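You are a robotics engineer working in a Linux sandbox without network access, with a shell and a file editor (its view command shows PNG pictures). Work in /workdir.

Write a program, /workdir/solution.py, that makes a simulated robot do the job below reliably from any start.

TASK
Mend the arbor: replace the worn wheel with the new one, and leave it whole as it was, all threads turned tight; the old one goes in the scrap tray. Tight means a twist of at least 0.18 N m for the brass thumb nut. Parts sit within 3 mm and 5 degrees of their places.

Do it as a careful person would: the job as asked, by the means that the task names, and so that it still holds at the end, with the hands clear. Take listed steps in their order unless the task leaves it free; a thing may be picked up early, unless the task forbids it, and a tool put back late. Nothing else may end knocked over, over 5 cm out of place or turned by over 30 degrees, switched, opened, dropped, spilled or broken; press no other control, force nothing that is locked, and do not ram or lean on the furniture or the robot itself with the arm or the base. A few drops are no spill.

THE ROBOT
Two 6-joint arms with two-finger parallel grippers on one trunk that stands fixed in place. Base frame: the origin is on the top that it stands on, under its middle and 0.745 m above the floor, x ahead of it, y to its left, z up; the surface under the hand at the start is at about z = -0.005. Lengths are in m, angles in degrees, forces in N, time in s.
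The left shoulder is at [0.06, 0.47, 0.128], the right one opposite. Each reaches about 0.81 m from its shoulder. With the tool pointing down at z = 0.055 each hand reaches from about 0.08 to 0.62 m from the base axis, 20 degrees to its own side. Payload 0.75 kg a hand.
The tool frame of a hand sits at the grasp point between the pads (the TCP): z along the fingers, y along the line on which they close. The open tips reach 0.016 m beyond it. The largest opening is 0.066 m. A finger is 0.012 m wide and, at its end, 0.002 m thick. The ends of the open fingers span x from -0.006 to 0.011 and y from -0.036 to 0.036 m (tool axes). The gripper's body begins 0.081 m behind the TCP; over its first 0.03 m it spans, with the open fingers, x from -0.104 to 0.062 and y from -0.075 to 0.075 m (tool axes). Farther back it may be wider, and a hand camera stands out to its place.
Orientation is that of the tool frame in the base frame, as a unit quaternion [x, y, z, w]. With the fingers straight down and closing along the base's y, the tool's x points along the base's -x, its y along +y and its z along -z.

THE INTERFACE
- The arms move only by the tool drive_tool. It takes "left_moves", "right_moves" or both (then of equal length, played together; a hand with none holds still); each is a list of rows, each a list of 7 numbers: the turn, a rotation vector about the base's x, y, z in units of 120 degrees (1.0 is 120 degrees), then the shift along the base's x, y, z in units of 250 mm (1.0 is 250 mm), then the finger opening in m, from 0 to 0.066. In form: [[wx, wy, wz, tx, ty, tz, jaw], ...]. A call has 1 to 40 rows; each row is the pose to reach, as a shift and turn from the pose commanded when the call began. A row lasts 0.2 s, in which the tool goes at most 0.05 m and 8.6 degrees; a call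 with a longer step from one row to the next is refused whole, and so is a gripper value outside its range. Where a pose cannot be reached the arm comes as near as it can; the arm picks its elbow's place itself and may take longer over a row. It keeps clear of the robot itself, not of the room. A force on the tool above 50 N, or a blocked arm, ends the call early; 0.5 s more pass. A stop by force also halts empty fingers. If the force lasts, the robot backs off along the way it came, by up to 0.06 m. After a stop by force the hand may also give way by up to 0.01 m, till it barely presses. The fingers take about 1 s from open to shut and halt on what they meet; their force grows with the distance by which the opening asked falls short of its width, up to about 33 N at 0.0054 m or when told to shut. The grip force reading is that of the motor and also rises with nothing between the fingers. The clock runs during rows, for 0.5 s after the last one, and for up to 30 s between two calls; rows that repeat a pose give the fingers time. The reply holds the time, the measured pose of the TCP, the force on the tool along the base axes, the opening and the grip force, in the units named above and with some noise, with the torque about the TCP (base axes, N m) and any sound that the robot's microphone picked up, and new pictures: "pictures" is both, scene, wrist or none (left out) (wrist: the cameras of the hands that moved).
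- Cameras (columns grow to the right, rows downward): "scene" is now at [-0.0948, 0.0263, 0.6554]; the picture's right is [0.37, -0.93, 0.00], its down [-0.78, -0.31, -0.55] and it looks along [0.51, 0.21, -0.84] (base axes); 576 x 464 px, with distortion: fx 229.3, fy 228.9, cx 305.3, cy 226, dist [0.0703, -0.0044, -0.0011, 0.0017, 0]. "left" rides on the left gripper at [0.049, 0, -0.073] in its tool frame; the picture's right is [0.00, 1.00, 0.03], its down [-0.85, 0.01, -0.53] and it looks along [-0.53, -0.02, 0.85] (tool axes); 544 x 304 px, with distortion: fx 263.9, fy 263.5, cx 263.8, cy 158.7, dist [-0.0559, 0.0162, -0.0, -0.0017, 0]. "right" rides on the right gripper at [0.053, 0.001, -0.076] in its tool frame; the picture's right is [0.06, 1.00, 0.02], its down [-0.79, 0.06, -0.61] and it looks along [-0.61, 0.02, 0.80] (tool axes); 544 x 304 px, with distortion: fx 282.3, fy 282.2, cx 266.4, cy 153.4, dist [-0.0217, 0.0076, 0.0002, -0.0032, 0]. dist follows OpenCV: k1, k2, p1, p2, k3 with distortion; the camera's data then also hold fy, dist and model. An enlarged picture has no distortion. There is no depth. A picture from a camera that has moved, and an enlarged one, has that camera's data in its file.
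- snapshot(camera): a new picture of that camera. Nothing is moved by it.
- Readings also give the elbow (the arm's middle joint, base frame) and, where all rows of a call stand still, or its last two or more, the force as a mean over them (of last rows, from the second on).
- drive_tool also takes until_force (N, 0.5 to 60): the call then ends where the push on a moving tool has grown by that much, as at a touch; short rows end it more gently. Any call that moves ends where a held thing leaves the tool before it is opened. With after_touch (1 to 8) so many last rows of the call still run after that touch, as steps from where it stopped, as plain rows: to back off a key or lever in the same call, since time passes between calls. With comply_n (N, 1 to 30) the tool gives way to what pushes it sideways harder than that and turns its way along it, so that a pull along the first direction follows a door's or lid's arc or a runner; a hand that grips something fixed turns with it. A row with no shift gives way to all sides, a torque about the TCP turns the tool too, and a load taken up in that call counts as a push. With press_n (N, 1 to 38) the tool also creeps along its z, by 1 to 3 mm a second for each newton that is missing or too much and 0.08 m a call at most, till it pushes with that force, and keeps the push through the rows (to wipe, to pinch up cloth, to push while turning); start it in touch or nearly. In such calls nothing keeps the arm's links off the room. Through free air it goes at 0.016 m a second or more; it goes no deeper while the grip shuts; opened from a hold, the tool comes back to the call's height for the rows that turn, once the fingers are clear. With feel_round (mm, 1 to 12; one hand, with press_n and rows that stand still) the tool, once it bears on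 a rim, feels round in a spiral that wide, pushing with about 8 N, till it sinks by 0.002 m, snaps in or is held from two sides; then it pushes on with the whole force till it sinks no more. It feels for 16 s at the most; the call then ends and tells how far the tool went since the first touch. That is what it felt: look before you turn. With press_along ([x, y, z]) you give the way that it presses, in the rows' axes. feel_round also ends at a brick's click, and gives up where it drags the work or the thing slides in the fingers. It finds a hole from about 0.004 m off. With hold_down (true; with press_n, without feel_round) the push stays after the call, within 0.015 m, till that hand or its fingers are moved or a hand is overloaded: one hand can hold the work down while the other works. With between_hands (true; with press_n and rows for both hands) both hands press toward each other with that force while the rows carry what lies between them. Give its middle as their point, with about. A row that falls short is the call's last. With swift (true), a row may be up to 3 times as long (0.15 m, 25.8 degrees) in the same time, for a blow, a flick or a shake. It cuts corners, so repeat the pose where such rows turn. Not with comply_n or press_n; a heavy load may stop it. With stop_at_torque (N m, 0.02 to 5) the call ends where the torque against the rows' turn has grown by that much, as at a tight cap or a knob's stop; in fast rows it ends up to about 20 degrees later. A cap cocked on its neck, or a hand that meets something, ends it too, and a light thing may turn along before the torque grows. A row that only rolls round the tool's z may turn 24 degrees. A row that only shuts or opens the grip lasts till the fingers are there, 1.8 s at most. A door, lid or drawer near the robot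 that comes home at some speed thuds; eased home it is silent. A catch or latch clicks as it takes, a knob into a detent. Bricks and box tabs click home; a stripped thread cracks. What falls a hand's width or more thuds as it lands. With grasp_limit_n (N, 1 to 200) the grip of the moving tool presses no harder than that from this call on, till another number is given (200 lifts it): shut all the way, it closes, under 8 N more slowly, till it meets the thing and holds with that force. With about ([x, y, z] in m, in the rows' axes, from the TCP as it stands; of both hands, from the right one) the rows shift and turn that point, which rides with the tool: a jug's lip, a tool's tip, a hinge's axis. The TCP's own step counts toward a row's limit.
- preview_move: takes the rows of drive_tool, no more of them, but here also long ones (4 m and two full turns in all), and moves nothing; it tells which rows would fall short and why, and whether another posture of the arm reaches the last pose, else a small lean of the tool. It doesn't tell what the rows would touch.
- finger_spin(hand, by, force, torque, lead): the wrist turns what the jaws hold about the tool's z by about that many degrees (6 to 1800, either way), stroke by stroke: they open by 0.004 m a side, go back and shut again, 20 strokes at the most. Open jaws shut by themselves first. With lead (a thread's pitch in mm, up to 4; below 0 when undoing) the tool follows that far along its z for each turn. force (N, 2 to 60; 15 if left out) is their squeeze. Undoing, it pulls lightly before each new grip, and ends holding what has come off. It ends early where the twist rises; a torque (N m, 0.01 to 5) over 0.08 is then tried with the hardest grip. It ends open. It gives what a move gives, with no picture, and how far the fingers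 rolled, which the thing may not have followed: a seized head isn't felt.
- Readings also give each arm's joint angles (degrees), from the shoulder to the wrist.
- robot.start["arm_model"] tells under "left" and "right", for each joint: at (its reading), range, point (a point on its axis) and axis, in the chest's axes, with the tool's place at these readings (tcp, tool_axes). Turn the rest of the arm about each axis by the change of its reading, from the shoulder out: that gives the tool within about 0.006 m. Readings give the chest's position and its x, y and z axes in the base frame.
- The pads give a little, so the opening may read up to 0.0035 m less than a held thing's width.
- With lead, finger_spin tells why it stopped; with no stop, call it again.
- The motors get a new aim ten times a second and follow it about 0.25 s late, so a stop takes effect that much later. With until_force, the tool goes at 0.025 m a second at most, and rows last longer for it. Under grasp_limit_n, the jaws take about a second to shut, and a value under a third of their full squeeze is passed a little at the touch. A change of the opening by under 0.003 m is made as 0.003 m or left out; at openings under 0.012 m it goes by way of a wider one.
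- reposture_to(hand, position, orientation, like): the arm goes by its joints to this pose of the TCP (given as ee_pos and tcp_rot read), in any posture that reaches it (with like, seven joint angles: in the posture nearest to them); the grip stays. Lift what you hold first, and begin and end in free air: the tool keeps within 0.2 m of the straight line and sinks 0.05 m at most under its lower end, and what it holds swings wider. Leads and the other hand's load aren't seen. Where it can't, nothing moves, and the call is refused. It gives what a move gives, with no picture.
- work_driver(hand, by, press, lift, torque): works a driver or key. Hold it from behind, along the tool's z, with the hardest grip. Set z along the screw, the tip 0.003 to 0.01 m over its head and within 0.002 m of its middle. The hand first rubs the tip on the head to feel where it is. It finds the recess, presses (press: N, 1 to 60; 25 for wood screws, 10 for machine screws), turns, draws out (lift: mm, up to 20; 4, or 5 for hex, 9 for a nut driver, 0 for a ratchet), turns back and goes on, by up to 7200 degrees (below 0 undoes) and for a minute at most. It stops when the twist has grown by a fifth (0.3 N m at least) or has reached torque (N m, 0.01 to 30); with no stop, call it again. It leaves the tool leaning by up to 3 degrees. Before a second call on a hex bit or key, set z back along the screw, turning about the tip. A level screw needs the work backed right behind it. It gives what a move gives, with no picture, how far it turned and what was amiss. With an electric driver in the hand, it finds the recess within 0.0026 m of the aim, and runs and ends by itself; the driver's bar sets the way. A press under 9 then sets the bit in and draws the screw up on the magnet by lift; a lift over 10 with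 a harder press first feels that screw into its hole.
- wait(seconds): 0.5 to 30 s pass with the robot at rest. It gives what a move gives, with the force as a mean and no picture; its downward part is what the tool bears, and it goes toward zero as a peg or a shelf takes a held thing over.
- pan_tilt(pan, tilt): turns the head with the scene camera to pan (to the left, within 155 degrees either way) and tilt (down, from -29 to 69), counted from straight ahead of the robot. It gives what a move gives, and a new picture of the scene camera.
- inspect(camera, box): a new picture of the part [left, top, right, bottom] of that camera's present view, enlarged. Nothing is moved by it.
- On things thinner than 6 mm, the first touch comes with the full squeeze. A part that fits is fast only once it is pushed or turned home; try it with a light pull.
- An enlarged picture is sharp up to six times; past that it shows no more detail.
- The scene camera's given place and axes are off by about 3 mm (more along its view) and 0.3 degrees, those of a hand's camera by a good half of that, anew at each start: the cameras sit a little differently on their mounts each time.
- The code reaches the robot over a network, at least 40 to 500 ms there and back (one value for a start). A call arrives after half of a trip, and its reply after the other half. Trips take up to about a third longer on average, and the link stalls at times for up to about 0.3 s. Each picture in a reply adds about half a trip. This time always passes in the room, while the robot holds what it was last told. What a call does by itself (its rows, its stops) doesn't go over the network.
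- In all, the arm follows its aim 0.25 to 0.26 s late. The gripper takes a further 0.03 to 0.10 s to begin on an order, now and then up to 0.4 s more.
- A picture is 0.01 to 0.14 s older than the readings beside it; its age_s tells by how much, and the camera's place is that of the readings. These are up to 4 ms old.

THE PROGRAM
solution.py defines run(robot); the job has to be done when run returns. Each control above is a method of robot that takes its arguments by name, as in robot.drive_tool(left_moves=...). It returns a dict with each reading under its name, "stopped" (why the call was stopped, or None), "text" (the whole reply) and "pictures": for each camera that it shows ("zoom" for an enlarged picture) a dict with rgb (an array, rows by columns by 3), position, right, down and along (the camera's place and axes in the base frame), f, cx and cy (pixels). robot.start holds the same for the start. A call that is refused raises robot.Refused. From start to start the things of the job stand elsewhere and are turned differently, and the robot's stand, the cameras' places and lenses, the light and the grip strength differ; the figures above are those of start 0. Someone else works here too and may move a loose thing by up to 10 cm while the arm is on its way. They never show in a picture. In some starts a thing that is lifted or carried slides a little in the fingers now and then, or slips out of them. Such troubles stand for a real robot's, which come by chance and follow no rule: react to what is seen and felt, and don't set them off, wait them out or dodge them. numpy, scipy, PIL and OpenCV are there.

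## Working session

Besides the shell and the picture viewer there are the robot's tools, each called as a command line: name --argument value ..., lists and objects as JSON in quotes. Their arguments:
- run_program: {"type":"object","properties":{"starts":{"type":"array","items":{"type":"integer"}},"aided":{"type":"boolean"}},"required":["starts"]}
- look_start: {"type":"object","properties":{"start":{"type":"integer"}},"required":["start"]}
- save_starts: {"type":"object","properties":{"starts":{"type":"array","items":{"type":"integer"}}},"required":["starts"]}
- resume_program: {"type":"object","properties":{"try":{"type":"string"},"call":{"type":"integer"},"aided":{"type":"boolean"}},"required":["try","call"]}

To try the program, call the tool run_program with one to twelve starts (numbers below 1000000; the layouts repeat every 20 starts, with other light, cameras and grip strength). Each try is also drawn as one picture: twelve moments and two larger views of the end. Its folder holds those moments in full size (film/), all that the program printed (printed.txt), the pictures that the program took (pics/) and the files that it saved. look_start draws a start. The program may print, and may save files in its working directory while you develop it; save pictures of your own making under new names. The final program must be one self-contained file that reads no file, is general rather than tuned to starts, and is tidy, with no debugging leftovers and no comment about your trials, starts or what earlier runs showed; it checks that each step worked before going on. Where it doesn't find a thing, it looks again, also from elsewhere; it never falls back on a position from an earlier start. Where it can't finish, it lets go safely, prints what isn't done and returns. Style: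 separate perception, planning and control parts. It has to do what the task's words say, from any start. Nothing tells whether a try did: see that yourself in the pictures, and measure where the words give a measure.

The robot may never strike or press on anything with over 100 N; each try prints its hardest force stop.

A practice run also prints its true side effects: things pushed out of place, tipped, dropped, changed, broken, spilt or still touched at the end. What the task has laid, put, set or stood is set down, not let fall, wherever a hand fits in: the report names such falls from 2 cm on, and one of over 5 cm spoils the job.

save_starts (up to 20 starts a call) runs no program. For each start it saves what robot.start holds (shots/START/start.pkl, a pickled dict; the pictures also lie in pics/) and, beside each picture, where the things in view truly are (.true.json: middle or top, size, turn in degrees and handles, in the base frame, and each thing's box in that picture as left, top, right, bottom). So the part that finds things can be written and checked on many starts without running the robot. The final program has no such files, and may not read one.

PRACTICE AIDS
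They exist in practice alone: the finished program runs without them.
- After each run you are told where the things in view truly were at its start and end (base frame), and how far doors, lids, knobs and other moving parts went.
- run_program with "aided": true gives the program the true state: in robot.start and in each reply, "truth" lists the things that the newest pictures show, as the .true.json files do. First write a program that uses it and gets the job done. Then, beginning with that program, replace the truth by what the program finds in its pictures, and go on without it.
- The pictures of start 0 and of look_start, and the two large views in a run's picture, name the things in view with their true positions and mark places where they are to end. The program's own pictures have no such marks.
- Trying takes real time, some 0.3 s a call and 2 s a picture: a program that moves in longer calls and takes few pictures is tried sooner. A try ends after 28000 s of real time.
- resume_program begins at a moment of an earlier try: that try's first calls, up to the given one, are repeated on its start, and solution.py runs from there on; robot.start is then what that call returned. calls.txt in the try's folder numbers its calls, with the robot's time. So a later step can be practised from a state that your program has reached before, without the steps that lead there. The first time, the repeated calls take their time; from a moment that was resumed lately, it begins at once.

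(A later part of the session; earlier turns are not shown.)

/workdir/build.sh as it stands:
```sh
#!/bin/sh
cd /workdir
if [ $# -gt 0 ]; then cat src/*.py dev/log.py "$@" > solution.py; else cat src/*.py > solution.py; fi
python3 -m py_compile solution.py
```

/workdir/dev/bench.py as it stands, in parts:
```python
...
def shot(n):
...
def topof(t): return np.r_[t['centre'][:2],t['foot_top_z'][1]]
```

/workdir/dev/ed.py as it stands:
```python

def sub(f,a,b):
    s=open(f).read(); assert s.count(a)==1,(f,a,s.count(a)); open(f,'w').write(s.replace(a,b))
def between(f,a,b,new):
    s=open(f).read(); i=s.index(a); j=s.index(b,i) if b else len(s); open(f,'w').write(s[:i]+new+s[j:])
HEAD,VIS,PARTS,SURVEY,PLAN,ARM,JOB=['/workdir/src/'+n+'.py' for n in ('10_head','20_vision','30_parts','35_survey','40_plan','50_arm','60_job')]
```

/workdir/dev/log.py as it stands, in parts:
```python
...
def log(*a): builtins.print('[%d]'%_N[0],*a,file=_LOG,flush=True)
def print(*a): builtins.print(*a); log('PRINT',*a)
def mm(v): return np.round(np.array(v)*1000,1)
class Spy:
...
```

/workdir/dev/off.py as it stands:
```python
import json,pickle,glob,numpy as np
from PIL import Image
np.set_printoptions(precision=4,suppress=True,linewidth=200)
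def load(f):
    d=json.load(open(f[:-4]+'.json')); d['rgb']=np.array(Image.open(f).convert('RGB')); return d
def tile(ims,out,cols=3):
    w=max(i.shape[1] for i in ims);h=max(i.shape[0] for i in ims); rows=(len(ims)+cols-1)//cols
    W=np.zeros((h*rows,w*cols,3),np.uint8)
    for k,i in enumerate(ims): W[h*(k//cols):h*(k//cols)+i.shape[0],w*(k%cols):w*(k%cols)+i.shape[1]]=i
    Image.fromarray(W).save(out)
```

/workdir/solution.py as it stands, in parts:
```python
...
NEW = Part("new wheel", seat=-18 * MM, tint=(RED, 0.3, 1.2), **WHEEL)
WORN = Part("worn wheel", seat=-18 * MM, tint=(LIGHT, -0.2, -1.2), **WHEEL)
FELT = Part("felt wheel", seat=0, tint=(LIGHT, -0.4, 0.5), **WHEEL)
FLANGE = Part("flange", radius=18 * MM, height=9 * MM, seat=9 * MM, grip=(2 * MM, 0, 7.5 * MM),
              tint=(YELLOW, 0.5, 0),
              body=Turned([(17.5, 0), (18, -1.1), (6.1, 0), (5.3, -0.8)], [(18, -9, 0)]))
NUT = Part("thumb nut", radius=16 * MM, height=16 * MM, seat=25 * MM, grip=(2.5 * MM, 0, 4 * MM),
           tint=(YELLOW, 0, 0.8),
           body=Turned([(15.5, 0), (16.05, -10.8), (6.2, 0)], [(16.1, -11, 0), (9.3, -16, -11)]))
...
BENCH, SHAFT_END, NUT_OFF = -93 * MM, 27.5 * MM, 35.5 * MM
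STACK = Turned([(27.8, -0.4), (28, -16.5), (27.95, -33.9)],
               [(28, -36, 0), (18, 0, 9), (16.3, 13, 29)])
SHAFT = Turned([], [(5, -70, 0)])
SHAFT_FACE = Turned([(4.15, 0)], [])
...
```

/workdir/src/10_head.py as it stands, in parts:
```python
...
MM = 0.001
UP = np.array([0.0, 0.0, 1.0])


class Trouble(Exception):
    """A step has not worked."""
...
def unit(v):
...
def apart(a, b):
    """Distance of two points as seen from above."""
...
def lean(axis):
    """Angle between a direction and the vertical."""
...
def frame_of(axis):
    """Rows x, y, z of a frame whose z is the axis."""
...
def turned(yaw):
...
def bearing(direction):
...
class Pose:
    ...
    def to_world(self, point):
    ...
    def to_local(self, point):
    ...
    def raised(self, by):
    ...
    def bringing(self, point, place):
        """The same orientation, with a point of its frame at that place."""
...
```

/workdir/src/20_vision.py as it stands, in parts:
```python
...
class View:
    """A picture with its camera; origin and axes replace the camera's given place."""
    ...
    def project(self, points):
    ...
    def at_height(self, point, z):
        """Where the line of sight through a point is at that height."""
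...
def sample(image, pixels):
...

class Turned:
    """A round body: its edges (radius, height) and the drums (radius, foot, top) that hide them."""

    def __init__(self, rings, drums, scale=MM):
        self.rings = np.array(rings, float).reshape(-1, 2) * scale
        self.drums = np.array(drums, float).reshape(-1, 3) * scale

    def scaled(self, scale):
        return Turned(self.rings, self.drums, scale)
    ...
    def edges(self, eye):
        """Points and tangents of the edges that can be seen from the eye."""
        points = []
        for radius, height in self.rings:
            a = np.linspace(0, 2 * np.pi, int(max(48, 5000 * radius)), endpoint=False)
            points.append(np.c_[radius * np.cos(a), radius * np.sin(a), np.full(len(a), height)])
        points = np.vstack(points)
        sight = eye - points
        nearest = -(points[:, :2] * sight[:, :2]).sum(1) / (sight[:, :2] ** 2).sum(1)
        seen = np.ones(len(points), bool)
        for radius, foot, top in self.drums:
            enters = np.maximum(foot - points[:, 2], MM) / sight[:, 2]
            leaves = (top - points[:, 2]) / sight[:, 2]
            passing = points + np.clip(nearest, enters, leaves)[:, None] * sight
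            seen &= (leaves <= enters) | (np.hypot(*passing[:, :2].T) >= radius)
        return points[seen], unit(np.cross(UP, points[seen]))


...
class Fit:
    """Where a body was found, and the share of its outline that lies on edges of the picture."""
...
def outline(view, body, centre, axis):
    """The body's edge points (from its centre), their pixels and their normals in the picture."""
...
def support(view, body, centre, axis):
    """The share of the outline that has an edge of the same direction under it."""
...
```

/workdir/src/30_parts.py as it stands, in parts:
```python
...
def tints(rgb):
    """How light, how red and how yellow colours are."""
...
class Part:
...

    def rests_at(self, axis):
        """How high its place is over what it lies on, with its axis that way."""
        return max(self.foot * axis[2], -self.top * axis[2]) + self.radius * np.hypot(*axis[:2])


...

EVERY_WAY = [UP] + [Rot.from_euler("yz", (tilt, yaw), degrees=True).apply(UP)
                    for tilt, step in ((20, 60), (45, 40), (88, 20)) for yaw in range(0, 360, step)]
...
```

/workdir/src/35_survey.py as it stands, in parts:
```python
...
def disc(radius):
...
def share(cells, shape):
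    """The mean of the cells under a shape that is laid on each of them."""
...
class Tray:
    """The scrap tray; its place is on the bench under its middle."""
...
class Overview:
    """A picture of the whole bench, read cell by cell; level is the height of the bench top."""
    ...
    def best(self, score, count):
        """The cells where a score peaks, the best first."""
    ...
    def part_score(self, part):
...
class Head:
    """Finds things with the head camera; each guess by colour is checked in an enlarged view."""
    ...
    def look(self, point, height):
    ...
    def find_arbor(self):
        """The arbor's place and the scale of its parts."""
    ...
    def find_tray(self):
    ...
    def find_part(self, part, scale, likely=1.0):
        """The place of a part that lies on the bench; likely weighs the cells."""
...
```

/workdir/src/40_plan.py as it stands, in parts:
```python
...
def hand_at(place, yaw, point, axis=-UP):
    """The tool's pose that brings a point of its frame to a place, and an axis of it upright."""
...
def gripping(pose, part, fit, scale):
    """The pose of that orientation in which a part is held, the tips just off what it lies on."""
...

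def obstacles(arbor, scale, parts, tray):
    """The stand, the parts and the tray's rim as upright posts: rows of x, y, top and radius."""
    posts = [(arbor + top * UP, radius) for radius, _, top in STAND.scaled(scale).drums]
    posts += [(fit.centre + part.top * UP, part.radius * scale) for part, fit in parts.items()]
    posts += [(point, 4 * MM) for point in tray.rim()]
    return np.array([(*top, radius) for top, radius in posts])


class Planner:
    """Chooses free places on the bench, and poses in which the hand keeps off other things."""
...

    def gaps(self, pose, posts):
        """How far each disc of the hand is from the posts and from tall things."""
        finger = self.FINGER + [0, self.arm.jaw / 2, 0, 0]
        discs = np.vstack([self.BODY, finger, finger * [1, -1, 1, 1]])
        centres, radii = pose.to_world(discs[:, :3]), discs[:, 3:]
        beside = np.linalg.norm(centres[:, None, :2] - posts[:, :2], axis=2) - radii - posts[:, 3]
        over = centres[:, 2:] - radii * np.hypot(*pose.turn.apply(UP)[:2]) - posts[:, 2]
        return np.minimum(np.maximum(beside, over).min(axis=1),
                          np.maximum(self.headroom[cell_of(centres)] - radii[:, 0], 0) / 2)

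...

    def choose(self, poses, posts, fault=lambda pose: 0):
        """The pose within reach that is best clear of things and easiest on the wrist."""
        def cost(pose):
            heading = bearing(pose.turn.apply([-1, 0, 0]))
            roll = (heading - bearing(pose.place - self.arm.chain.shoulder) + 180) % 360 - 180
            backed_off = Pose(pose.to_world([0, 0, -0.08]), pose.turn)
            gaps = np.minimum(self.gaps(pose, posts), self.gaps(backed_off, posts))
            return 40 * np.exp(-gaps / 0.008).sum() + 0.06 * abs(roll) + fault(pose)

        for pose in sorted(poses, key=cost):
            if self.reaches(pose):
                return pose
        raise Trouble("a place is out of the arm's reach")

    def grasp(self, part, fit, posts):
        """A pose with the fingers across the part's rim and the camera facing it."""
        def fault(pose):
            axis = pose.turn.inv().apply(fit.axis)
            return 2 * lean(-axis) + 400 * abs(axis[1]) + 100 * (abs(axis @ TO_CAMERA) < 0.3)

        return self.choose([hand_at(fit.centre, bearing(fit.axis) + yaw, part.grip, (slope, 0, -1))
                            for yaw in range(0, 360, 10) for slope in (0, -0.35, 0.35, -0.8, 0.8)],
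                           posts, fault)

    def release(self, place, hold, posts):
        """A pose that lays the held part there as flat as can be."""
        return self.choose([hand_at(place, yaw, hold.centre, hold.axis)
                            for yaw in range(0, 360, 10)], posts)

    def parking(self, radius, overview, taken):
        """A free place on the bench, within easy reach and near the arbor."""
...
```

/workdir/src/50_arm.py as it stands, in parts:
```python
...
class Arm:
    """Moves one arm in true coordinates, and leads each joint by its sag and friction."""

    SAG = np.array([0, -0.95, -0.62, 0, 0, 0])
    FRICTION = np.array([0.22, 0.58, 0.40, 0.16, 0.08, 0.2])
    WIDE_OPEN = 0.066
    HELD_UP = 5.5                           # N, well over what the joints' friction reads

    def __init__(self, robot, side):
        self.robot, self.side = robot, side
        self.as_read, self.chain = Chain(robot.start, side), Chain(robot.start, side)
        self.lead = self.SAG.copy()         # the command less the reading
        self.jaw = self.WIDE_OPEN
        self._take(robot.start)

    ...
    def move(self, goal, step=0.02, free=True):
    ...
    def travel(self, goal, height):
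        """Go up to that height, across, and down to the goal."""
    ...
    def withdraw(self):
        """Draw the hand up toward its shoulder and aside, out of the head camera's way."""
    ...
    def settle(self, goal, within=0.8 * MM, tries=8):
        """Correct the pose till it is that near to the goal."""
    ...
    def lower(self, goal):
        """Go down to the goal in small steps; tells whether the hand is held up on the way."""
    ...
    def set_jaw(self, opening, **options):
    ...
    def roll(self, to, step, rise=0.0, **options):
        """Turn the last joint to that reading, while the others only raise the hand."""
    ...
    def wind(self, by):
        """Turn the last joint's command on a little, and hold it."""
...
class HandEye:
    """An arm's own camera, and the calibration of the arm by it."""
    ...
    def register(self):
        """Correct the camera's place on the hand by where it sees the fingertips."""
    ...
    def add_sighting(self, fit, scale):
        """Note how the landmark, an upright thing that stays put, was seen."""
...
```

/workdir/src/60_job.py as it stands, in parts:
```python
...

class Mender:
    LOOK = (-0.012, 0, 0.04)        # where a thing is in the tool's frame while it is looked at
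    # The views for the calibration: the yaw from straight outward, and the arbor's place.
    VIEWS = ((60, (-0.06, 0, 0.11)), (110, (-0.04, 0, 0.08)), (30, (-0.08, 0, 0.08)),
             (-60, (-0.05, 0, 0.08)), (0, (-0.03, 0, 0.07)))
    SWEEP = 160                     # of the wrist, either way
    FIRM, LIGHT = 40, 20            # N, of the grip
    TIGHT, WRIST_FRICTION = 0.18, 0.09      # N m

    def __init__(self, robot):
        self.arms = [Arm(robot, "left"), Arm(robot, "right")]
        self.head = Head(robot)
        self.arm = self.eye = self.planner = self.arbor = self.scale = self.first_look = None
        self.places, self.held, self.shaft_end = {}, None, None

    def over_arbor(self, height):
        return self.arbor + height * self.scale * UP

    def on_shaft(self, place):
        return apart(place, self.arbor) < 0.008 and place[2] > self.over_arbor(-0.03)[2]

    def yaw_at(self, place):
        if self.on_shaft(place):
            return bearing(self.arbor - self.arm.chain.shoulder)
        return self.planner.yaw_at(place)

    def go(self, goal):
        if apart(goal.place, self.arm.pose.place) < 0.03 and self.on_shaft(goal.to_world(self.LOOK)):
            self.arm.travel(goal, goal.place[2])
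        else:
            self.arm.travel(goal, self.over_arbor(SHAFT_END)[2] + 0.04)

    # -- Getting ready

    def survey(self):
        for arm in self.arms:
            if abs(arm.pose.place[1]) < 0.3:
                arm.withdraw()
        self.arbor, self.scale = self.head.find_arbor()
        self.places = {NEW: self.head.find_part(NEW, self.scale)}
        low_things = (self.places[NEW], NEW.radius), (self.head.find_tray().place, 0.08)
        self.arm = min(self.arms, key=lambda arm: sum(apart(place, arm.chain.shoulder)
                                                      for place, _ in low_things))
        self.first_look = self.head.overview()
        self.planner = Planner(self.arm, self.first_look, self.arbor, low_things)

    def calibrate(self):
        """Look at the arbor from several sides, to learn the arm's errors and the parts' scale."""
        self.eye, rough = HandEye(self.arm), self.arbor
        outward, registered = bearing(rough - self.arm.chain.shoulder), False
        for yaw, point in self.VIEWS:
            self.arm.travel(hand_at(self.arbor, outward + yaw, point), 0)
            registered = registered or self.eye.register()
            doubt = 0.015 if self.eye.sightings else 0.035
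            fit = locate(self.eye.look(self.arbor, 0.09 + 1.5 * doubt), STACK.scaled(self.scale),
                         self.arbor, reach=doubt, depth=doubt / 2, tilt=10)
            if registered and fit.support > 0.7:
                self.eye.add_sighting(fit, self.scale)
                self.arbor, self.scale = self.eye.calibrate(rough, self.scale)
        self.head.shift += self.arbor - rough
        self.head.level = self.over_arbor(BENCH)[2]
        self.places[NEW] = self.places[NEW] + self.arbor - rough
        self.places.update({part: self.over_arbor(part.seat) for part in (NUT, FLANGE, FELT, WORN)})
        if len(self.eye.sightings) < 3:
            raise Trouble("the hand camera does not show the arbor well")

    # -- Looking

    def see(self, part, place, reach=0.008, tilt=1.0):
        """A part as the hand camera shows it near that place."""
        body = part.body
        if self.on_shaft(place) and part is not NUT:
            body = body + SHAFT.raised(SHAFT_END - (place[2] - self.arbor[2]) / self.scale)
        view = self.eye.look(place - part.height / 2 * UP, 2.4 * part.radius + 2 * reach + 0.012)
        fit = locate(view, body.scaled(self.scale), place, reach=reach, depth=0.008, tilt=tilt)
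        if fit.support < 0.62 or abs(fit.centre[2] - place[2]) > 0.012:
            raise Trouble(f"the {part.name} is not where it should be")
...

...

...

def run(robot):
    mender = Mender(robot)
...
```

```bash
cd /workdir && cat > /tmp/e.py <<'EOF'
exec(open('/workdir/dev/ed.py').read())
between(PARTS,"EVERY_WAY =",None,'''SEEN = 0.62             # the support from which a part counts as seen
EVERY_WAY = [UP] + [Rot.from_euler("yz", (tilt, yaw), degrees=True).apply(UP)
                    for tilt, step in ((20, 60), (45, 40), (88, 20)) for yaw in range(0, 360, step)]


def recognise(view, part, scale, expected, hidden_by=NOTHING, **doubts):
    """How a part lies that is expected about so; the axis comes out of its top."""
    facing = expected.axis * np.sign(expected.axis @ (view.origin - expected.centre))
    fit = locate(view, (part.body + hidden_by).scaled(scale), expected.centre, facing, **doubts)
    if part is NUT:
        reverse = support(view, COLLAR.scaled(scale), fit.centre, fit.axis) > 0.6
    else:
        reverse = fit.axis @ expected.axis < 0
    return Fit(fit.centre, -fit.axis if reverse else fit.axis, fit.support)


def has_colour_of(part, view, fit):
    """Whether the face that was found is more like that part's than like another of its size."""
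    face = fit.centre + part.top * fit.axis * np.sign(fit.axis @ (view.origin - fit.centre))
    pixels = view.project(face + circle(0.7 * part.radius, 0) @ frame_of(fit.axis))
    colour = np.median(tints(sample(view.rgb, pixels[None])[0]), axis=0)
    alike = [other for other in PARTS if abs(other.radius - part.radius) < 5 * MM]
    return min(alike, key=lambda other: np.linalg.norm(colour - other.colour)) is part


def discover(view, part, scale, place):
    """A part somewhere round a place, however it may lie."""
    fits = [recognise(view, part, scale, Fit(place, axis), reach=0.04, depth=0.02, tilt=15)
            for axis in EVERY_WAY if axis @ unit(view.origin - place) > 0.15]
    fits = [fit for fit in fits if fit.support > SEEN and has_colour_of(part, view, fit)]
    if not fits:
        raise Trouble(f"the {part.name} is not there")
    return max(fits, key=lambda fit: fit.support)
''')
sub(VIS,'''        points = []
        for radius, height in self.rings:
            a = np.linspace(0, 2 * np.pi, int(max(48, 5000 * radius)), endpoint=False)
            points.append(np.c_[radius * np.cos(a), radius * np.sin(a), np.full(len(a), height)])
        points = np.vstack(points)
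''','''        points = np.vstack([circle(*ring) for ring in self.rings])
''')
sub(VIS,'''class Turned:''','''def circle(radius, height):
    a = np.linspace(0, 2 * np.pi, int(max(48, 5000 * radius)), endpoint=False)
    return np.c_[radius * np.cos(a), radius * np.sin(a), np.full(len(a), height)]


class Turned:''')
between(JOB,"class Mender:","def run(robot):",'''class Mender:
    # Where a thing is in the tool's frame while it is looked at, and while it is looked for.
    NEAR, FAR = (-0.012, 0, 0.048), (-0.045, 0, 0.09)
    # The views for the calibration: the yaw from straight outward, and the arbor's place.
    VIEWS = ((60, (-0.06, 0, 0.11)), (110, (-0.04, 0, 0.08)), (30, (-0.08, 0, 0.08)),
             (-60, (-0.05, 0, 0.08)), (0, (-0.03, 0, 0.07)))
    SWEEP = 160                     # of the wrist, either way
    FIRM, LIGHT = 40, 20            # N, of the grip
    TIGHT, WRIST_FRICTION = 0.18, 0.09      # N m

    def __init__(self, robot):
        self.arms = [Arm(robot, "left"), Arm(robot, "right")]
        self.head = Head(robot)
        self.arm = self.eye = self.planner = self.first_look = None
        self.arbor = self.scale = self.shaft_end = self.tray = None
        self.seen = {}                      # how each part lay when it was last seen
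        self.held = self.hold = None        # the part in the hand, and how it lies in its frame

    def over_arbor(self, height):
        return self.arbor + height * self.scale * UP

    def seat(self, part):
        """Where a part comes to rest when it is put on the shaft."""
        return self.over_arbor(NUT_OFF if part is NUT else part.seat)

    def on_bench(self, part, place):
        return np.r_[place[:2], self.over_arbor(BENCH + part.foot)[2]]

    def on_shaft(self, place):
        return apart(place, self.arbor) < 0.008 and place[2] > self.over_arbor(-0.04)[2]

    @property
    def outward(self):
        return bearing(self.arbor - self.arm.chain.shoulder)

    @property
    def clear_height(self):
        return self.over_arbor(SHAFT_END)[2] + 0.045

    def posts(self, but):
        others = {part: fit for part, fit in self.seen.items() if part is not but}
        return obstacles(self.arbor, self.scale, others, self.tray)

    def go(self, goal):
        at_arbor = max(apart(pose.place, self.arbor) for pose in (self.arm.pose, goal)) < 0.02
        self.arm.travel(goal, goal.place[2] if at_arbor else self.clear_height)

    def stand_back(self):
        self.arm.move(self.arm.pose.raised(max(0, self.clear_height - self.arm.pose.place[2])))
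        self.arm.withdraw()

    # -- Getting ready

    def survey(self):
        for arm in self.arms:
            if abs(arm.pose.place[1]) < 0.3:
                arm.withdraw()
        self.arbor, self.scale = self.head.find_arbor()
        self.seen[NEW] = Fit(self.head.find_part(NEW, self.scale))
        self.tray = self.head.find_tray()
        low_things = (self.seen[NEW].centre, NEW.radius), (self.tray.place, 0.08)
        self.arm = min(self.arms, key=lambda arm: sum(apart(place, arm.chain.shoulder)
                                                      for place, _ in low_things))
        self.first_look = self.head.overview()
        self.planner = Planner(self.arm, self.first_look, self.arbor, low_things)

    def calibrate(self):
        """Look at the arbor from several sides, to learn the arm's errors and the parts' scale."""
        self.eye, rough, registered = HandEye(self.arm), self.arbor, False
        for yaw, point in self.VIEWS:
            self.arm.travel(hand_at(self.arbor, self.outward + yaw, point), 0)
            registered = registered or self.eye.register()
            doubt = 0.015 if self.eye.sightings else 0.035
            fit = locate(self.eye.look(self.arbor, 0.09 + 1.5 * doubt), STACK.scaled(self.scale),
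                         self.arbor, reach=doubt, depth=doubt / 2, tilt=10)
            if registered and fit.support > 0.7:
                self.eye.add_sighting(fit, self.scale)
                self.arbor, self.scale = self.eye.calibrate(rough, self.scale)
        self.head.shift += self.arbor - rough
        self.head.level = self.over_arbor(BENCH)[2]
        self.seen[NEW].centre += self.arbor - rough
        for part in NUT, FLANGE, FELT, WORN:
            self.seen[part] = Fit(self.over_arbor(part.seat))
        if len(self.eye.sightings) < 3:
            raise Trouble("the hand camera does not show the arbor well")

    # -- Looking

    def see(self, part, expected, reach=0.008, tilt=1.0):
        """Note how the hand camera shows a part that is expected about so."""
        place, hidden_by = expected.centre, NOTHING
        if self.on_shaft(place) and part is not NUT:
            hidden_by = SHAFT.raised(SHAFT_END - (place[2] - self.arbor[2]) / self.scale)
        view = self.eye.look(place, 2.4 * part.radius + 2 * reach + 0.012)
        fit = recognise(view, part, self.scale, expected, hidden_by,
                        reach=reach, depth=0.01, tilt=tilt)
        if fit.support < SEEN or abs(fit.centre[2] - place[2]) > 0.013:
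            raise Trouble(f"the {part.name} is not where it should be")
        self.seen[part] = fit
        return fit

    def hover(self, part, expected, point):
        """Take the open hand to where it has a part at that point of its frame."""
        self.arm.jaw = min(2 * part.radius * self.scale + 0.02, Arm.WIDE_OPEN)
        if self.on_shaft(expected.centre) and lean(expected.axis) < 8:
            goal = hand_at(expected.centre, self.outward, point)
        else:
            goal = self.planner.grasp(part, expected, self.posts(but=part))
        self.go(goal.bringing(point, expected.centre))
        return goal

    def visit(self, part, expected):
        """See a part from near by; returns the pose in which to grip it."""
        pose = self.hover(part, expected, self.NEAR)
        doubts = {} if self.on_shaft(expected.centre) else dict(reach=0.02, tilt=5)
        return gripping(pose, part, self.see(part, expected, **doubts), self.scale)

    def hiding_places(self, part):
        """Where a part that has been moved or has fallen may be, the likelier places first."""
        last, likely = self.seen[part].centre, 0.3 + share(self.first_look.bare, disc(part.radius))
        self.stand_back()
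        with suppress(Trouble):
            yield self.head.find_part(part, self.scale, likely)
        self.stand_back()
        overview = self.head.overview()
        places = [*overview.best(overview.part_score(part) * likely, 3), self.tray.place,
                  *(fit.centre for fit in self.seen.values() if not self.on_shaft(fit.centre)),
                  *(self.arbor + turned(yaw).apply([0.055, 0, 0]) for yaw in range(0, 360, 60))]
        for place in sorted(places, key=partial(apart, last)):
            yield self.on_bench(part, place) + 0.008 * UP
        yield self.over_arbor(SHAFT_END)

    def find(self, part):
        """Go to a part, wherever it is; returns the pose in which to grip it."""
        for expected in self.seen[part], Fit(self.seat(part)):
            with suppress(Trouble):
                return self.visit(part, expected)
        for place in self.hiding_places(part):
            with suppress(Trouble):
                self.hover(part, Fit(place), self.FAR)
                self.visit(part, discover(self.eye.look(place, 0.14), part, self.scale, place))
                return self.visit(part, self.seen[part])
        raise Trouble(f"the {part.name} is not to be found")

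    def sits(self, part):
        fit, seat = self.seen[part], self.seat(part)
        return (self.on_shaft(fit.centre) and abs(fit.centre[2] - seat[2]) < 3 * MM
                and lean(fit.axis) < 5)

    def measure_shaft(self):
        """The shaft has play in its stand: see where its end is now."""
        end = self.over_arbor(SHAFT_END)
        self.go(hand_at(end, self.outward, (-0.005, 0, 0.028)))
        view = self.eye.look(end, 0.04)
        fit = locate(view, SHAFT_FACE.scaled(self.scale), end, reach=0.006, depth=0, tilt=0.1)
        if fit.support < 0.7:
            raise Trouble("the end of the shaft is not where it should be")
        self.shaft_end = view.at_height(fit.centre, end[2])

    def note_hold(self, fit):
        pose = self.arm.pose
        axis = pose.turn.inv().apply(fit.axis)
        self.hold = Fit(pose.to_local(fit.centre), axis if lean(-axis) > 2.5 else -UP)

    def check_hold(self):
        """Feel that the part is still held, and see whether it has slid."""
        if self.arm.width < self.held.radius:
            raise Trouble(f"the {self.held.name} has slipped out of the fingers")
        pose = self.arm.pose
        expected = Fit(pose.to_world(self.hold.centre), pose.turn.apply(self.hold.axis))
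        with suppress(Trouble):
            self.note_hold(self.see(self.held, expected, tilt=5))

    # -- Handling

    def grip(self, part, pose, force):
        self.arm.settle(pose, within=MM)
        self.arm.set_jaw(0, grasp_limit_n=force)
        if abs(self.arm.width - 2 * part.radius * self.scale + MM) > 4 * MM:
            self.let_go(part)
            raise Trouble(f"the fingers have not got the {part.name}")

    def let_go(self, part):
        self.arm.set_jaw(2 * part.radius * self.scale + 0.012)
        self.held = None

    def lift(self, part):
        grasp = self.find(part)
        fit = self.seen[part]
        self.arm.settle(grasp.raised(0.024), within=1.5 * MM)
        if apart(self.see(part, fit).centre, fit.centre) > 3 * MM:
            raise Trouble(f"the {part.name} has moved")
        self.grip(part, grasp, self.FIRM)
        self.held = part
        self.note_hold(fit)
        height = 0.02
        if self.on_shaft(fit.centre):
            height = self.over_arbor(SHAFT_END + part.foot)[2] - fit.centre[2] + 0.012
        self.arm.move(self.arm.pose.raised(height), step=0.005)
        self.check_hold()

    def pick(self, part):
        """Get a part square into the hand; one that lies awkwardly is first laid down better."""
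        for _ in range(5):
            self.lift(part)
            if lean(-self.hold.axis) < 8:
                return
            self.put_aside(part)
        raise Trouble(f"the {part.name} will not lie the right way up")

    def set_down(self, part, spot):
        def resting():
            height = part.rests_at(pose.turn.apply(self.hold.axis)) * self.scale
            return pose.bringing(self.hold.centre, spot + height * UP)

        pose = self.planner.release(spot + part.foot * UP, self.hold, self.posts(but=part))
        self.go(resting().raised(0.04))
        self.check_hold()
        self.arm.move(resting().raised(0.025), step=0.006)
        rests = self.arm.lower(resting().raised(-0.012))
        if not rests or self.arm.pose.place[2] > resting().place[2] + 0.011:
            raise Trouble(f"the {part.name} does not come to rest where it should")
        self.seen[part] = Fit(self.arm.pose.to_world(self.hold.centre))
        axis = pose.turn.apply(self.hold.axis)
        if lean(axis) > 70:
            self.seen[part].axis = unit(axis * [1, 1, 0])
        self.let_go(part)
        self.arm.move(self.arm.pose.raised(0.035), step=0.007)
        self.see(part, self.seen[part], reach=0.02, tilt=5)

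    def put_aside(self, part):
        taken = [fit.centre for other, fit in self.seen.items() if other is not part]
        self.set_down(part, self.planner.parking(part.radius, self.head.overview(), taken))

    def take_off(self, part):
        self.pick(part)
        self.put_aside(part)

    def scrap(self, part):
        self.stand_back()
        self.tray = self.head.find_tray()
        self.pick(part)
        self.set_down(part, self.tray.place + Tray.FLOOR * UP)
        self.stand_back()
        if apart(self.head.find_tray().place, self.seen[part].centre) > 0.045:
            raise Trouble(f"the {part.name} is not in the tray")

    def enter(self, part, entry):
        """Get the held part's bore over the end of the shaft, which it touches in that pose."""
        self.arm.move(entry.raised(7 * MM), step=4 * MM)
        for _ in range(4):
            self.arm.settle(entry.raised(4 * MM), within=0.6 * MM)
            held_up = self.arm.lower(entry.raised(-5 * MM))
            if not held_up or part is NUT and self.arm.pose.place[2] < entry.place[2] - 3 * MM:
                return
        raise Trouble(f"the {part.name} does not go onto the shaft")

    def mount(self, part):
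        def holding_at(place):
            return hand_at(place, self.outward, self.hold.centre, self.hold.axis)

        if self.on_shaft(self.seen[part].centre):
            self.find(part)
            if self.sits(part):
                return
            self.take_off(part)
        self.measure_shaft()
        self.pick(part)
        mouth, seat = self.shaft_end + part.foot * self.scale * UP, self.seat(part)
        self.go(holding_at(mouth).raised(0.018))
        self.check_hold()
        self.enter(part, holding_at(mouth))
        goal = holding_at(seat + 0.5 * (mouth - seat) * [1, 1, 0])
        if self.arm.pose.place[2] > goal.place[2] + 0.015:
            self.arm.move(goal.raised(0.01), step=0.004, free=False)
        self.arm.lower(goal.raised(-0.005))
        self.check_hold()
        if self.arm.pose.to_world(self.hold.centre)[2] > seat[2] + 4 * MM:
            raise Trouble(f"the {part.name} does not go down the shaft")
        self.let_go(part)
        self.visit(part, Fit(seat))
        if not self.sits(part):
            raise Trouble(f"the {part.name} does not sit in its place")

    # -- The thumb nut

    def at_nut(self):
        return hand_at(np.r_[self.arbor[:2], self.seen[NUT].centre[2]], self.arm.yaw, NUT.grip)

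    def take_hold_of_nut(self, wrist, force):
        self.arm.roll(wrist, step=20)
        self.grip(NUT, self.at_nut(), force)

    def nut_height(self):
        fit = self.see(NUT, Fit(self.seen[NUT].centre), tilt=0.2)
        return (fit.centre[2] - self.arbor[2]) / self.scale

    def undo_nut(self):
        """Turn the nut till it rises no more."""
        self.arm.move(self.at_nut().raised(0.02))
        heights = [self.nut_height()]
        for stroke in range(16):
            self.take_hold_of_nut(-self.SWEEP, self.FIRM)
            self.arm.roll(self.SWEEP, step=16)
            heights.append(self.nut_height())
            self.let_go(NUT)
            if stroke and heights[-1] - heights[-3] < 1.2 * MM and heights[-1] > NUT_OFF - 4 * MM:
                return
        raise Trouble("the thumb nut does not come off its thread")

    def take_off_nut(self):
        self.find(NUT)
        if not self.on_shaft(self.seen[NUT].centre):
            return self.take_off(NUT)
        self.undo_nut()
        self.pick(NUT)
        stack = locate(self.eye.look(self.arbor, 0.11), STACK.scaled(self.scale),
                       self.over_arbor(0.008), reach=0.01, depth=0.012)
        if stack.support > SEEN and stack.centre[2] > self.over_arbor(0.008)[2]:
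            self.seen[NUT] = Fit(self.seat(NUT))
            self.arm.lower(self.at_nut())
            self.let_go(NUT)
            raise Trouble("the stack still hangs on the thumb nut")
        return self.put_aside(NUT)

    def run_nut_down(self):
        """Turn the nut with a light grip till it bears on the flange, and keep hold of it."""
        self.visit(NUT, self.seen[NUT])
        self.arm.move(self.at_nut().raised(0.02))
        for _ in range(14):
            self.take_hold_of_nut(self.SWEEP, self.LIGHT)
            try:
                self.arm.roll(30 - self.SWEEP, step=8, rise=-3 * MM, stop_at_torque=0.09)
            except Stopped:
                if self.nut_height() < NUT.seat + 3.5 * MM:
                    return
            self.nut_height()
            self.let_go(NUT)
        raise Trouble("the thumb nut does not run down its thread")

    def tighten_nut(self):
        self.run_nut_down()
        self.arm.set_jaw(0, grasp_limit_n=self.FIRM)
        twists = []
        while len(twists) < 40 and max(twists, default=0) < 2.1 * self.TIGHT:
            self.arm.wind(-0.7)
            twists.append(self.arm.twist - self.WRIST_FRICTION)
        self.let_go(NUT)
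        if np.mean(twists[-2:]) < 1.3 * self.TIGHT:
            raise Trouble("the thumb nut has not come tight")
        print(f"  with a twist of {twists[-1]:.2f} N m")

    # -- When something goes wrong

    def free_hand(self):
        """Put down what the hand still holds, or note where it has lost it; and open the hand."""
        part = self.held
        if part and self.arm.width > 1.5 * part.radius:
            self.put_aside(part)
        elif part:
            lost = self.arm.pose.place
            over_shaft = apart(lost, self.arbor) < 0.015
            self.seen[part] = Fit(self.seat(part) if over_shaft else self.on_bench(part, lost))
            self.let_go(part)
        elif self.arm and self.arm.jaw == 0:
            self.let_go(NUT)

    def attempt(self, step, tries=6):
        for tries_left in reversed(range(tries)):
            try:
                self.free_hand()
                return step()
            except Trouble as trouble:
                if not tries_left:
                    raise
                print(f"  {trouble}; trying again")

    def give_up(self):
        if self.eye:
            with suppress(Trouble):
                self.attempt(self.stand_back)


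''')
EOF
python3 /tmp/e.py; cat > dev/spy.py <<'EOF'
_run=run
def run(robot):
    global SPY
    SPY=Spy(robot); _run(SPY)
NAMES={'thumb nut':'brass thumb nut','flange':'clamping flange'}
def truths(name): return [(x['centre'],x['tilt'],x['yaw']) for x in SPY.truth or [] if x['name']==NAMES.get(name,name) and 'centre' in x]
_see=Mender.see
def see(self,part,place,**kw):
    try: fit=_see(self,part,place,**kw)
    except Trouble: log('   NOT SEEN',part.name,truths(part.name)); raise
    log('   SEE',part.name,'rel/s',mm((fit.centre-self.arbor)/self.scale),'local',mm(self.arm.pose.to_local(fit.centre)),np.round(np.degrees(self.arm.pose.turn.inv().apply(fit.axis)[:2]),1),'sup %.2f'%fit.support,*truths(part.name),'lean %.0f'%lean(fit.axis)); return fit
Mender.see=see
_cal=Mender.calibrate
def cal(self):
    log('ROUGH',mm(self.arbor),self.scale,{k.name:mm(v.centre) for k,v in self.seen.items()})
    _cal(self); log('CAL',self.scale,mm(self.arbor),self.arm.chain.offsets,mm(self.arm.chain.shift))
Mender.calibrate=cal
_tray=Overview.tray
def tray(self):
    t=_tray(self); log('TRAY',t); return t
Overview.tray=tray
_choose=Planner.choose
def choose(self,poses,posts,*a):
    p=_choose(self,poses,posts,*a); log('   PLAN',mm(p.place),'yaw %.0f'%bearing(np.cross(UP,p.turn.apply([0,-1,0]))),'pitch %.0f'%np.degrees(np.arcsin(-p.turn.apply([1,0,0])[2])),'gaps',np.round(1000*self.gaps(p,posts,*a[:1]))); return p
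Planner.choose=choose
_discover=discover; _loglocate=locate
def discover(view,part,scale,place):
    global locate
    k=len(_VIEWS); _VIEWS.append(0); locate=_locate; fit=None
    try: fit=_discover(view,part,scale,place); return fit
    finally:
        locate=_loglocate; log('   DISCOVER',k,part.name,mm(place),fit and (mm(fit.centre),round(lean(fit.axis)),round(fit.support,2)),truths(part.name))
        im=view.rgb.copy()
        if fit:
            for p in outline(view,part.body.scaled(scale),fit.centre,fit.axis*np.sign(fit.axis@(view.origin-fit.centre)))[1]: im[int(round(p[1])),int(round(p[0]))]=(0,255,0)
        cv2.imwrite('dis%03d.jpg'%k,im[...,::-1])
        pickle.dump(dict(png=cv2.imencode('.png',view.rgb)[1],clear=cv2.imencode('.png',view.clear)[1],origin=view.origin,axes=view.axes,lens=view.lens,dist=view.dist,body={},part=part.name,scale=scale,centre=place),open('dis%03d.pkl'%k,'wb'))
EOF
```

```text
(no output)
```

```bash
cd /workdir && cat > /tmp/e.py <<'EOF'
exec(open('/workdir/dev/ed.py').read())
sub(PARTS,'''    def rests_at(self, axis):''','''    @property
    def opening(self):
        """Of the fingers that are to go round it."""
        return min(2 * self.radius + 0.02, WIDE_OPEN)

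    def rests_at(self, axis):''')
sub(HEAD,"UP = np.array([0.0, 0.0, 1.0])\n","UP = np.array([0.0, 0.0, 1.0])\nWIDE_OPEN = 0.066\n")
sub(ARM,"    WIDE_OPEN = 0.066\n","")
s=open(ARM).read().replace("self.WIDE_OPEN","WIDE_OPEN").rstrip('\n')+'\n'; open(ARM,'w').write(s)
sub(PLAN,"def gaps(self, pose, posts):","def gaps(self, pose, part, posts):")
sub(PLAN,"self.arm.jaw / 2","part.opening / 2")
sub(PLAN,"def choose(self, poses, posts, fault","def choose(self, poses, part, posts, fault")
sub(PLAN,"np.minimum(self.gaps(pose, posts), self.gaps(backed_off, posts))","np.minimum(self.gaps(pose, part, posts), self.gaps(backed_off, part, posts))")
sub(PLAN,'''            return 2 * lean(-axis) + 400 * abs(axis[1]) + 100 * (abs(axis @ TO_CAMERA) < 0.3)
''','''            askew, edge_on = max(0, abs(axis[1]) - 0.08), abs(axis @ TO_CAMERA) < 0.3
            return 2 * lean(-axis) + 1000 * askew + 100 * edge_on
''')
sub(PLAN,"                           posts, fault)","                           part, posts, fault)")
sub(PLAN,"def release(self, place, hold, posts):","def release(self, part, hold, place, posts):")
sub(PLAN,"for yaw in range(0, 360, 10)], posts)","for yaw in range(0, 360, 10)], part, posts)")
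sub(PLAN,'''def obstacles(''','''def resting(pose, part, hold, spot, scale):
    """The pose of that orientation in which a part that is held so rests on a spot."""
    return pose.bringing(hold.centre, spot + part.rests_at(pose.turn.apply(hold.axis)) * scale * UP)


def obstacles(''')
sub(JOB,"self.arm.jaw = min(2 * part.radius * self.scale + 0.02, Arm.WIDE_OPEN)","self.arm.jaw = part.opening")
between(JOB,"    def hiding_places(","    def find(",'''    def hiding_places(self, part):
        """Where a part that has been moved or has fallen may be, the likelier places first."""
        self.stand_back()
        overview = self.head.overview()
        likely = 0.3 + share(self.first_look.bare, disc(part.radius))
        places = [*overview.best(overview.part_score(part) * likely, 3), self.tray.place,
                  *(fit.centre for fit in self.seen.values() if not self.on_shaft(fit.centre)),
                  *(self.arbor + turned(yaw).apply([0.055, 0, 0]) for yaw in range(0, 360, 60))]
        places.sort(key=partial(apart, self.seen[part].centre))
        with suppress(Trouble):
            places.insert(0, self.head.find_part(part, self.scale, likely))
        return [self.on_bench(part, place) + 0.008 * UP for place in places] + [self.seat(NUT)]

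''')
between(JOB,"    def set_down(","    def put_aside(",'''    def set_down(self, part, spot):
        pose = self.planner.release(part, self.hold, spot + part.foot * UP, self.posts(but=part))
        self.go(resting(pose, part, self.hold, spot, self.scale).raised(0.04))
        self.check_hold()
        goal = resting(pose, part, self.hold, spot, self.scale)
        self.arm.move(goal.raised(0.025), step=0.006)
        rests = self.arm.lower(goal.raised(-0.012))
        if not rests or self.arm.pose.place[2] > goal.place[2] + 0.011:
            raise Trouble(f"the {part.name} does not come to rest where it should")
        left = self.held_now()
        left.axis = unit(left.axis * [1, 1, 0]) if lean(left.axis) > 70 else UP
        self.seen[part] = left
        self.let_go()
        self.arm.move(self.arm.pose.raised(0.035), step=0.007)
        self.see(part, left, reach=0.02, tilt=5)

''')
between(JOB,"    def check_hold(","    # -- Handling",'''    def held_now(self):
        pose = self.arm.pose
        return Fit(pose.to_world(self.hold.centre), pose.turn.apply(self.hold.axis))

    def still_holds(self):
        return self.arm.width > 1.5 * self.held.radius

    def check_hold(self):
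        """Feel that the part is still held, and see whether it has slid."""
        if not self.still_holds():
            raise Trouble(f"the {self.held.name} has slipped out of the fingers")
        with suppress(Trouble):
            self.note_hold(self.see(self.held, self.held_now(), tilt=5))

''')
sub(JOB,'''    def let_go(self, part):
        self.arm.set_jaw(2 * part.radius * self.scale + 0.012)
''','''    def let_go(self):
        self.arm.set_jaw(self.arm.width + 0.014)
''')
between(JOB,"        part = self.held\n","    def attempt(",'''        part = self.held
        if part and self.still_holds():
            self.put_aside(part)
        elif part:
            lost = self.arm.pose.place
            over_shaft = apart(lost, self.arbor) < 0.015
            self.seen[part] = Fit(self.seat(part) if over_shaft else self.on_bench(part, lost))
        if self.arm and self.arm.jaw == 0:
            self.let_go()

''')
sub(JOB,"if self.arm.pose.to_world(self.hold.centre)[2] > seat[2] + 4 * MM:","if self.held_now().centre[2] > seat[2] + 4 * MM:")
sub(JOB,"[2] + 0.045","[2] + 0.05")
s=open(JOB).read().replace("self.let_go(part)","self.let_go()").replace("self.let_go(NUT)","self.let_go()"); open(JOB,'w').write(s)
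sub('/workdir/dev/spy.py',"def choose(self,poses,posts,*a):\n    p=_choose(self,poses,posts,*a)","def choose(self,poses,part,posts,*a):\n    p=_choose(self,poses,part,posts,*a)")
sub('/workdir/dev/spy.py',"self.gaps(p,posts,*a[:1])","self.gaps(p,part,posts)")
EOF
python3 /tmp/e.py; ./build.sh; cat > /tmp/t.py <<'EOF'
exec(open('/workdir/dev/bench.py').read())
np.set_printoptions(precision=0,suppress=True,linewidth=220)
class R: pass
for n in range(60):
    d,T=shot(n); r=R(); r.start=d; arm=Arm(r,'left')
    arbor=topof(T['felt wheel']); new=np.array(T['new wheel']['centre']); level=T['new wheel']['foot_top_z'][0]
    ov=Overview(View(d['pictures']['scene']),level); tray=ov.tray(); s=(level-arbor[2])/BENCH
    P=Planner(arm,ov,arbor,((new,NEW.radius),(tray.place,0.08)))
    seen={p:Fit(arbor+p.seat*s*UP) for p in (NUT,FLANGE,FELT,WORN)}; seen[NEW]=Fit(new)
    out=[]; t0=time.time()
    def show(p,part,posts): out.append('%4.0f/%3.0f/%2.0f'%((bearing(p.turn.apply([-1,0,0]))-bearing(p.place-arm.chain.shoulder)+180)%360-180,np.degrees(np.arcsin(-p.turn.apply([1,0,0])[2])),1000*P.gaps(p,part,posts).min()))
    for part in NUT,FLANGE,FELT,WORN:
        seen.pop(part); posts=obstacles(arbor,s,seen,tray)
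        spot=P.parking(part.radius,ov,[f.centre for f in seen.values()]) if part is not WORN else tray.place
        show(P.release(part,Fit(np.array(part.grip),-UP),spot+part.foot*UP,posts),part,posts); seen[part]=Fit(spot+part.foot*UP)
    for part in NEW,FELT,FLANGE,NUT:
        f=seen.pop(part); posts=obstacles(arbor,s,seen,tray); show(P.grasp(part,f,posts),part,posts); seen[part]=Fit(arbor+part.seat*s*UP)
    print(n,*out,'%.0f'%(1000*apart(new,arbor)),'%.1f'%(time.time()-t0))
EOF
python3 /tmp/t.py
```

```text
0  -66/ -0/17 -102/ -0/20   -1/ -0/18   14/ -0/15    7/ -0/ 0   -1/ -0/18 -102/ -0/20  -66/ -0/17 230 0.3
1    3/ -0/19   28/ -0/19   12/ -0/27   -9/ -0/18  -26/ -0/ 5   22/ -0/31   28/ -0/19    3/ -0/19 182 0.2
2  -45/ -0/22  -49/ -0/18   -5/ -0/19  -62/ -0/16   -0/ -0/36   -5/ -0/19  -49/ -0/18  -45/ -0/22 239 0.2
3   22/ -0/20    8/ -0/20  -10/ -0/28  -27/ -0/16 -126/ -0/ 5  -10/ -0/28    8/ -0/20   22/ -0/20 90 0.2
4  130/ -0/20   44/ -0/14  106/ -0/20   -4/ -0/12   67/ -0/ 0  106/ -0/20   44/ -0/14  130/ -0/20 104 0.2
5  -76/ -0/23  -88/ -0/12   -2/ -0/32 -121/ -0/17  -44/ -0/14   -2/ -0/32  -88/ -0/12  -76/ -0/23 168 0.3
6  -61/ -0/18   47/ -0/18   14/ -0/19  -23/ -0/16  -86/ -0/12   14/ -0/19   47/ -0/18  -61/ -0/18 81 0.2
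7  -19/ -0/31   12/ -0/18    9/ -0/29 -109/ -0/18   33/ -0/27   -1/ -0/38   12/ -0/18  -19/ -0/31 120 0.2
8  -14/ -0/14  -88/ -0/29   37/ -0/15    3/ -0/16    0/-19/ 7   37/ -0/15  -88/ -0/29  -14/ -0/14 223 0.3
9   31/ -0/14   20/ -0/15   67/ -0/16  -95/ -0/16    5/ -0/ 6   67/ -0/16   20/ -0/15   31/ -0/14 173 0.3
10    6/ -0/13   93/ -0/24  129/ -0/18  -81/ -0/10    2/ -0/16  119/ -0/17   93/ -0/24    6/ -0/13 169 0.2
11   -9/ -0/21  -53/ -0/24    2/ -0/37  -47/ -0/16   -5/ -0/27    2/ -0/37  -53/ -0/24   -9/ -0/21 104 0.2
12   19/ -0/20   93/ -0/30  -38/ -0/31 -128/ -0/16    4/ -0/19  -38/ -0/31   93/ -0/30   19/ -0/20 174 0.2
13  -59/ -0/27   28/ -0/24  -52/ -0/18   -1/ -0/15   11/ -0/19  -52/ -0/18   37/ -0/24  -59/ -0/27 136 0.3
14  -55/ -0/24   28/ -0/15 -112/ -0/19  -31/ -0/16   -3/ -0/22 -112/ -0/19  118/ -0/22  -55/ -0/24 185 0.3
15  -30/ -0/24  -46/ -0/29   14/ -0/34   -5/ -0/18    3/ -0/33   14/ -0/34  -46/ -0/29  -30/ -0/24 125 0.2
16  -19/ -0/29   35/ -0/18   17/ -0/24  -10/ -0/18  -91/ -0/24   17/ -0/24   35/ -0/18  -19/ -0/29 95 0.3
17  -35/ -0/21    9/ -0/23  107/ -0/21   16/ -0/18    1/ -0/29  107/ -0/21   19/ -0/25  -35/ -0/21 119 0.2
18  -34/ -0/14 -135/ -0/18  -17/ -0/18   26/ -0/16   -3/ -0/46  -17/ -0/18 -135/ -0/18  -34/ -0/14 141 0.3
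19   20/ -0/17  -30/ -0/21   43/ -0/31  170/ -0/16  -14/ -0/24   43/ -0/31  -30/ -0/21   20/ -0/17 98 0.2
20  -66/ -0/12 -111/ -0/20   -0/ -0/17   12/ -0/16 -172/ -0/ 0   -0/ -0/17 -111/ -0/20  -66/ -0/12 230 0.3
21  -77/ -0/16   28/ -0/19   12/ -0/26   -8/ -0/18  -26/ -0/ 8   22/ -0/31   28/ -0/19  -77/ -0/16 182 0.3
22  -45/ -0/20  -49/ -0/18   -5/ -0/18  -52/ -0/16   -0/ -0/37   -5/ -0/18  -49/ -0/18  -45/ -0/20 239 0.2
23   22/ -0/20    8/ -0/20    0/ -0/31  -27/ -0/16 -126/ -0/ 8    0/ -0/31    8/ -0/20   22/ -0/20 90 0.2
24   20/ -0/18   43/ -0/12  -15/ -0/18   -6/ -0/12  -32/ -0/32  -15/ -0/18   43/ -0/12  -70/ -0/29 104 0.3
25  -76/ -0/21  -17/ -0/15   -2/ -0/34 -121/ -0/18   15/ -0/15   -2/ -0/34  -17/ -0/15  -76/ -0/21 168 0.3
26  -61/ -0/15   47/ -0/14   14/ -0/19  -33/ -0/16  -86/ -0/12   14/ -0/19   47/ -0/14  -61/ -0/15 81 0.3
27  -19/ -0/31   12/ -0/18    9/ -0/29 -110/ -0/18   33/ -0/30   -1/ -0/40   12/ -0/18  -19/ -0/31 120 0.2
28  -88/ -0/30   20/ -0/15  149/ -0/19    5/ -0/16    0/-19/ 6  149/ -0/19   20/ -0/15  -88/ -0/30 223 0.3
29 -112/ -0/13  131/ -0/16    9/ -0/29  -95/ -0/16    5/ -0/ 8    9/ -0/29  131/ -0/16 -112/ -0/13 173 0.3
30   38/ -0/15   16/ -0/22  130/ -0/19  -79/ -0/11    2/ -0/16  130/ -0/19   16/ -0/22   38/ -0/15 169 0.3
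31   -9/ -0/21  -53/ -0/20    2/ -0/41  -48/ -0/16   -5/ -0/27    2/ -0/41  -53/ -0/20   -9/ -0/21 104 0.2
32   19/ -0/20   93/ -0/30  -38/ -0/35 -126/ -0/16   24/ -0/18  -38/ -0/35   93/ -0/30   19/ -0/20 174 0.2
33  -59/ -0/27   25/ -0/24   45/ -0/31   -3/ -0/12   11/ -0/16  -44/ -0/29   35/ -0/24  -59/ -0/27 136 0.2
34   35/ -0/20  128/ -0/18 -112/ -0/20  -32/ -0/16   -3/ -0/22 -112/ -0/20  118/ -0/20   35/ -0/20 185 0.2
35  -30/ -0/24 -142/ -0/15  -55/ -0/28   -5/ -0/18    3/ -0/33   25/ -0/28 -142/ -0/15  -30/ -0/24 125 0.2
36  -19/ -0/29   35/ -0/19   16/ -0/20  -10/ -0/18  -91/ -0/24   16/ -0/20   35/ -0/19  -19/ -0/29 95 0.2
37  -35/ -0/21   10/ -0/21  109/ -0/20   17/ -0/18    1/ -0/35  109/ -0/20   20/ -0/23  -35/ -0/21 119 0.2
38   56/ -0/19 -145/ -0/17  -25/ -0/22   26/ -0/16   -3/ -0/46  -25/ -0/22  -35/ -0/13   56/ -0/19 141 0.2
39   20/ -0/17  -30/ -0/26  -10/ -0/26  -89/ -0/13  -14/ -0/24  -10/ -0/26  -30/ -0/26   20/ -0/17 98 0.2
40   12/ -0/11 -113/ -0/20   -1/ -0/19   13/ -0/15  -12/ -0/ 0   -1/ -0/19 -113/ -0/20   12/ -0/11 230 0.2
41    3/ -0/15   28/ -0/19   22/ -0/28   -8/ -0/18   -6/ -0/ 5   22/ -0/28   28/ -0/19    3/ -0/15 182 0.2
42  -45/ -0/24  -49/ -0/18   -5/ -0/21  -52/ -0/16   -0/ -0/35   -5/ -0/21  -49/ -0/18  -45/ -0/24 239 0.2
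43   22/ -0/20    8/ -0/20    0/ -0/31  -28/ -0/16 -126/ -0/ 8    0/ -0/31    8/ -0/20   22/ -0/20 90 0.2
44   43/ -0/17    8/ -0/18  -16/ -0/22    3/ -0/12  -32/ -0/32  -16/ -0/22    8/ -0/18   43/ -0/17 104 0.2
45   24/ -0/16  -18/ -0/12   -2/ -0/31 -121/ -0/16  -44/ -0/12   -2/ -0/31  -18/ -0/12   24/ -0/16 168 0.2
46  -61/ -0/15   47/ -0/15  -10/ -0/15  -23/ -0/16  -96/ -0/10  -10/ -0/15   47/ -0/15  -61/ -0/15 81 0.2
47  -19/ -0/31   12/ -0/18   -1/ -0/29 -110/ -0/18   43/ -0/29   -1/ -0/40   12/ -0/18  -19/ -0/31 120 0.2
48  -14/ -0/13  -88/ -0/29 -130/ -0/21    4/ -0/16    0/-19/ 6 -130/ -0/21  -88/ -0/29  -14/ -0/13 223 0.3
49   -2/ -0/12  131/ -0/17    6/ -0/33  -96/ -0/16   -5/ -0/ 8    6/ -0/33  131/ -0/17   -2/ -0/12 173 0.2
50   48/ -0/15   93/ -0/24  132/ -0/20  -80/ -0/11    2/ -0/16  132/ -0/20   93/ -0/24   48/ -0/15 169 0.2
51   -9/ -0/21  -53/ -0/21    2/ -0/37  -49/ -0/16   -5/ -0/27    2/ -0/37  -53/ -0/21   -9/ -0/21 104 0.2
52   19/ -0/20    3/ -0/20  -30/ -0/29 -127/ -0/16   24/ -0/18  -30/ -0/29   93/ -0/30   19/ -0/20 174 0.2
53   76/ -0/14   29/ -0/27  -52/ -0/23   -0/ -0/13   11/ -0/21  -42/ -0/24   29/ -0/27   76/ -0/14 136 0.2
54  -55/ -0/25   28/ -0/14 -112/ -0/19  -32/ -0/16   -3/ -0/24 -112/ -0/19  118/ -0/20  -55/ -0/25 185 0.3
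55  -29/ -0/24  -46/ -0/31    4/ -0/34   -3/ -0/18    3/ -0/36    4/ -0/34  -46/ -0/31  -29/ -0/24 125 0.2
56  -19/ -0/29   35/ -0/19    8/ -0/24   -9/ -0/18  -91/ -0/24    8/ -0/24   35/ -0/19  -19/ -0/29 95 0.2
57  -35/ -0/25  -49/ -0/31  129/ -0/19  -72/ -0/18    1/ -0/36  129/ -0/19   40/ -0/28  -35/ -0/25 119 0.2
58   56/ -0/19  -25/ -0/17  -25/ -0/21   26/ -0/16   -3/ -0/46  -25/ -0/21  -25/ -0/17   56/ -0/19 141 0.2
59   20/ -0/17  -30/ -0/21   43/ -0/35  170/ -0/16  -14/ -0/24   43/ -0/35  -30/ -0/21   20/ -0/17 98 0.2
```

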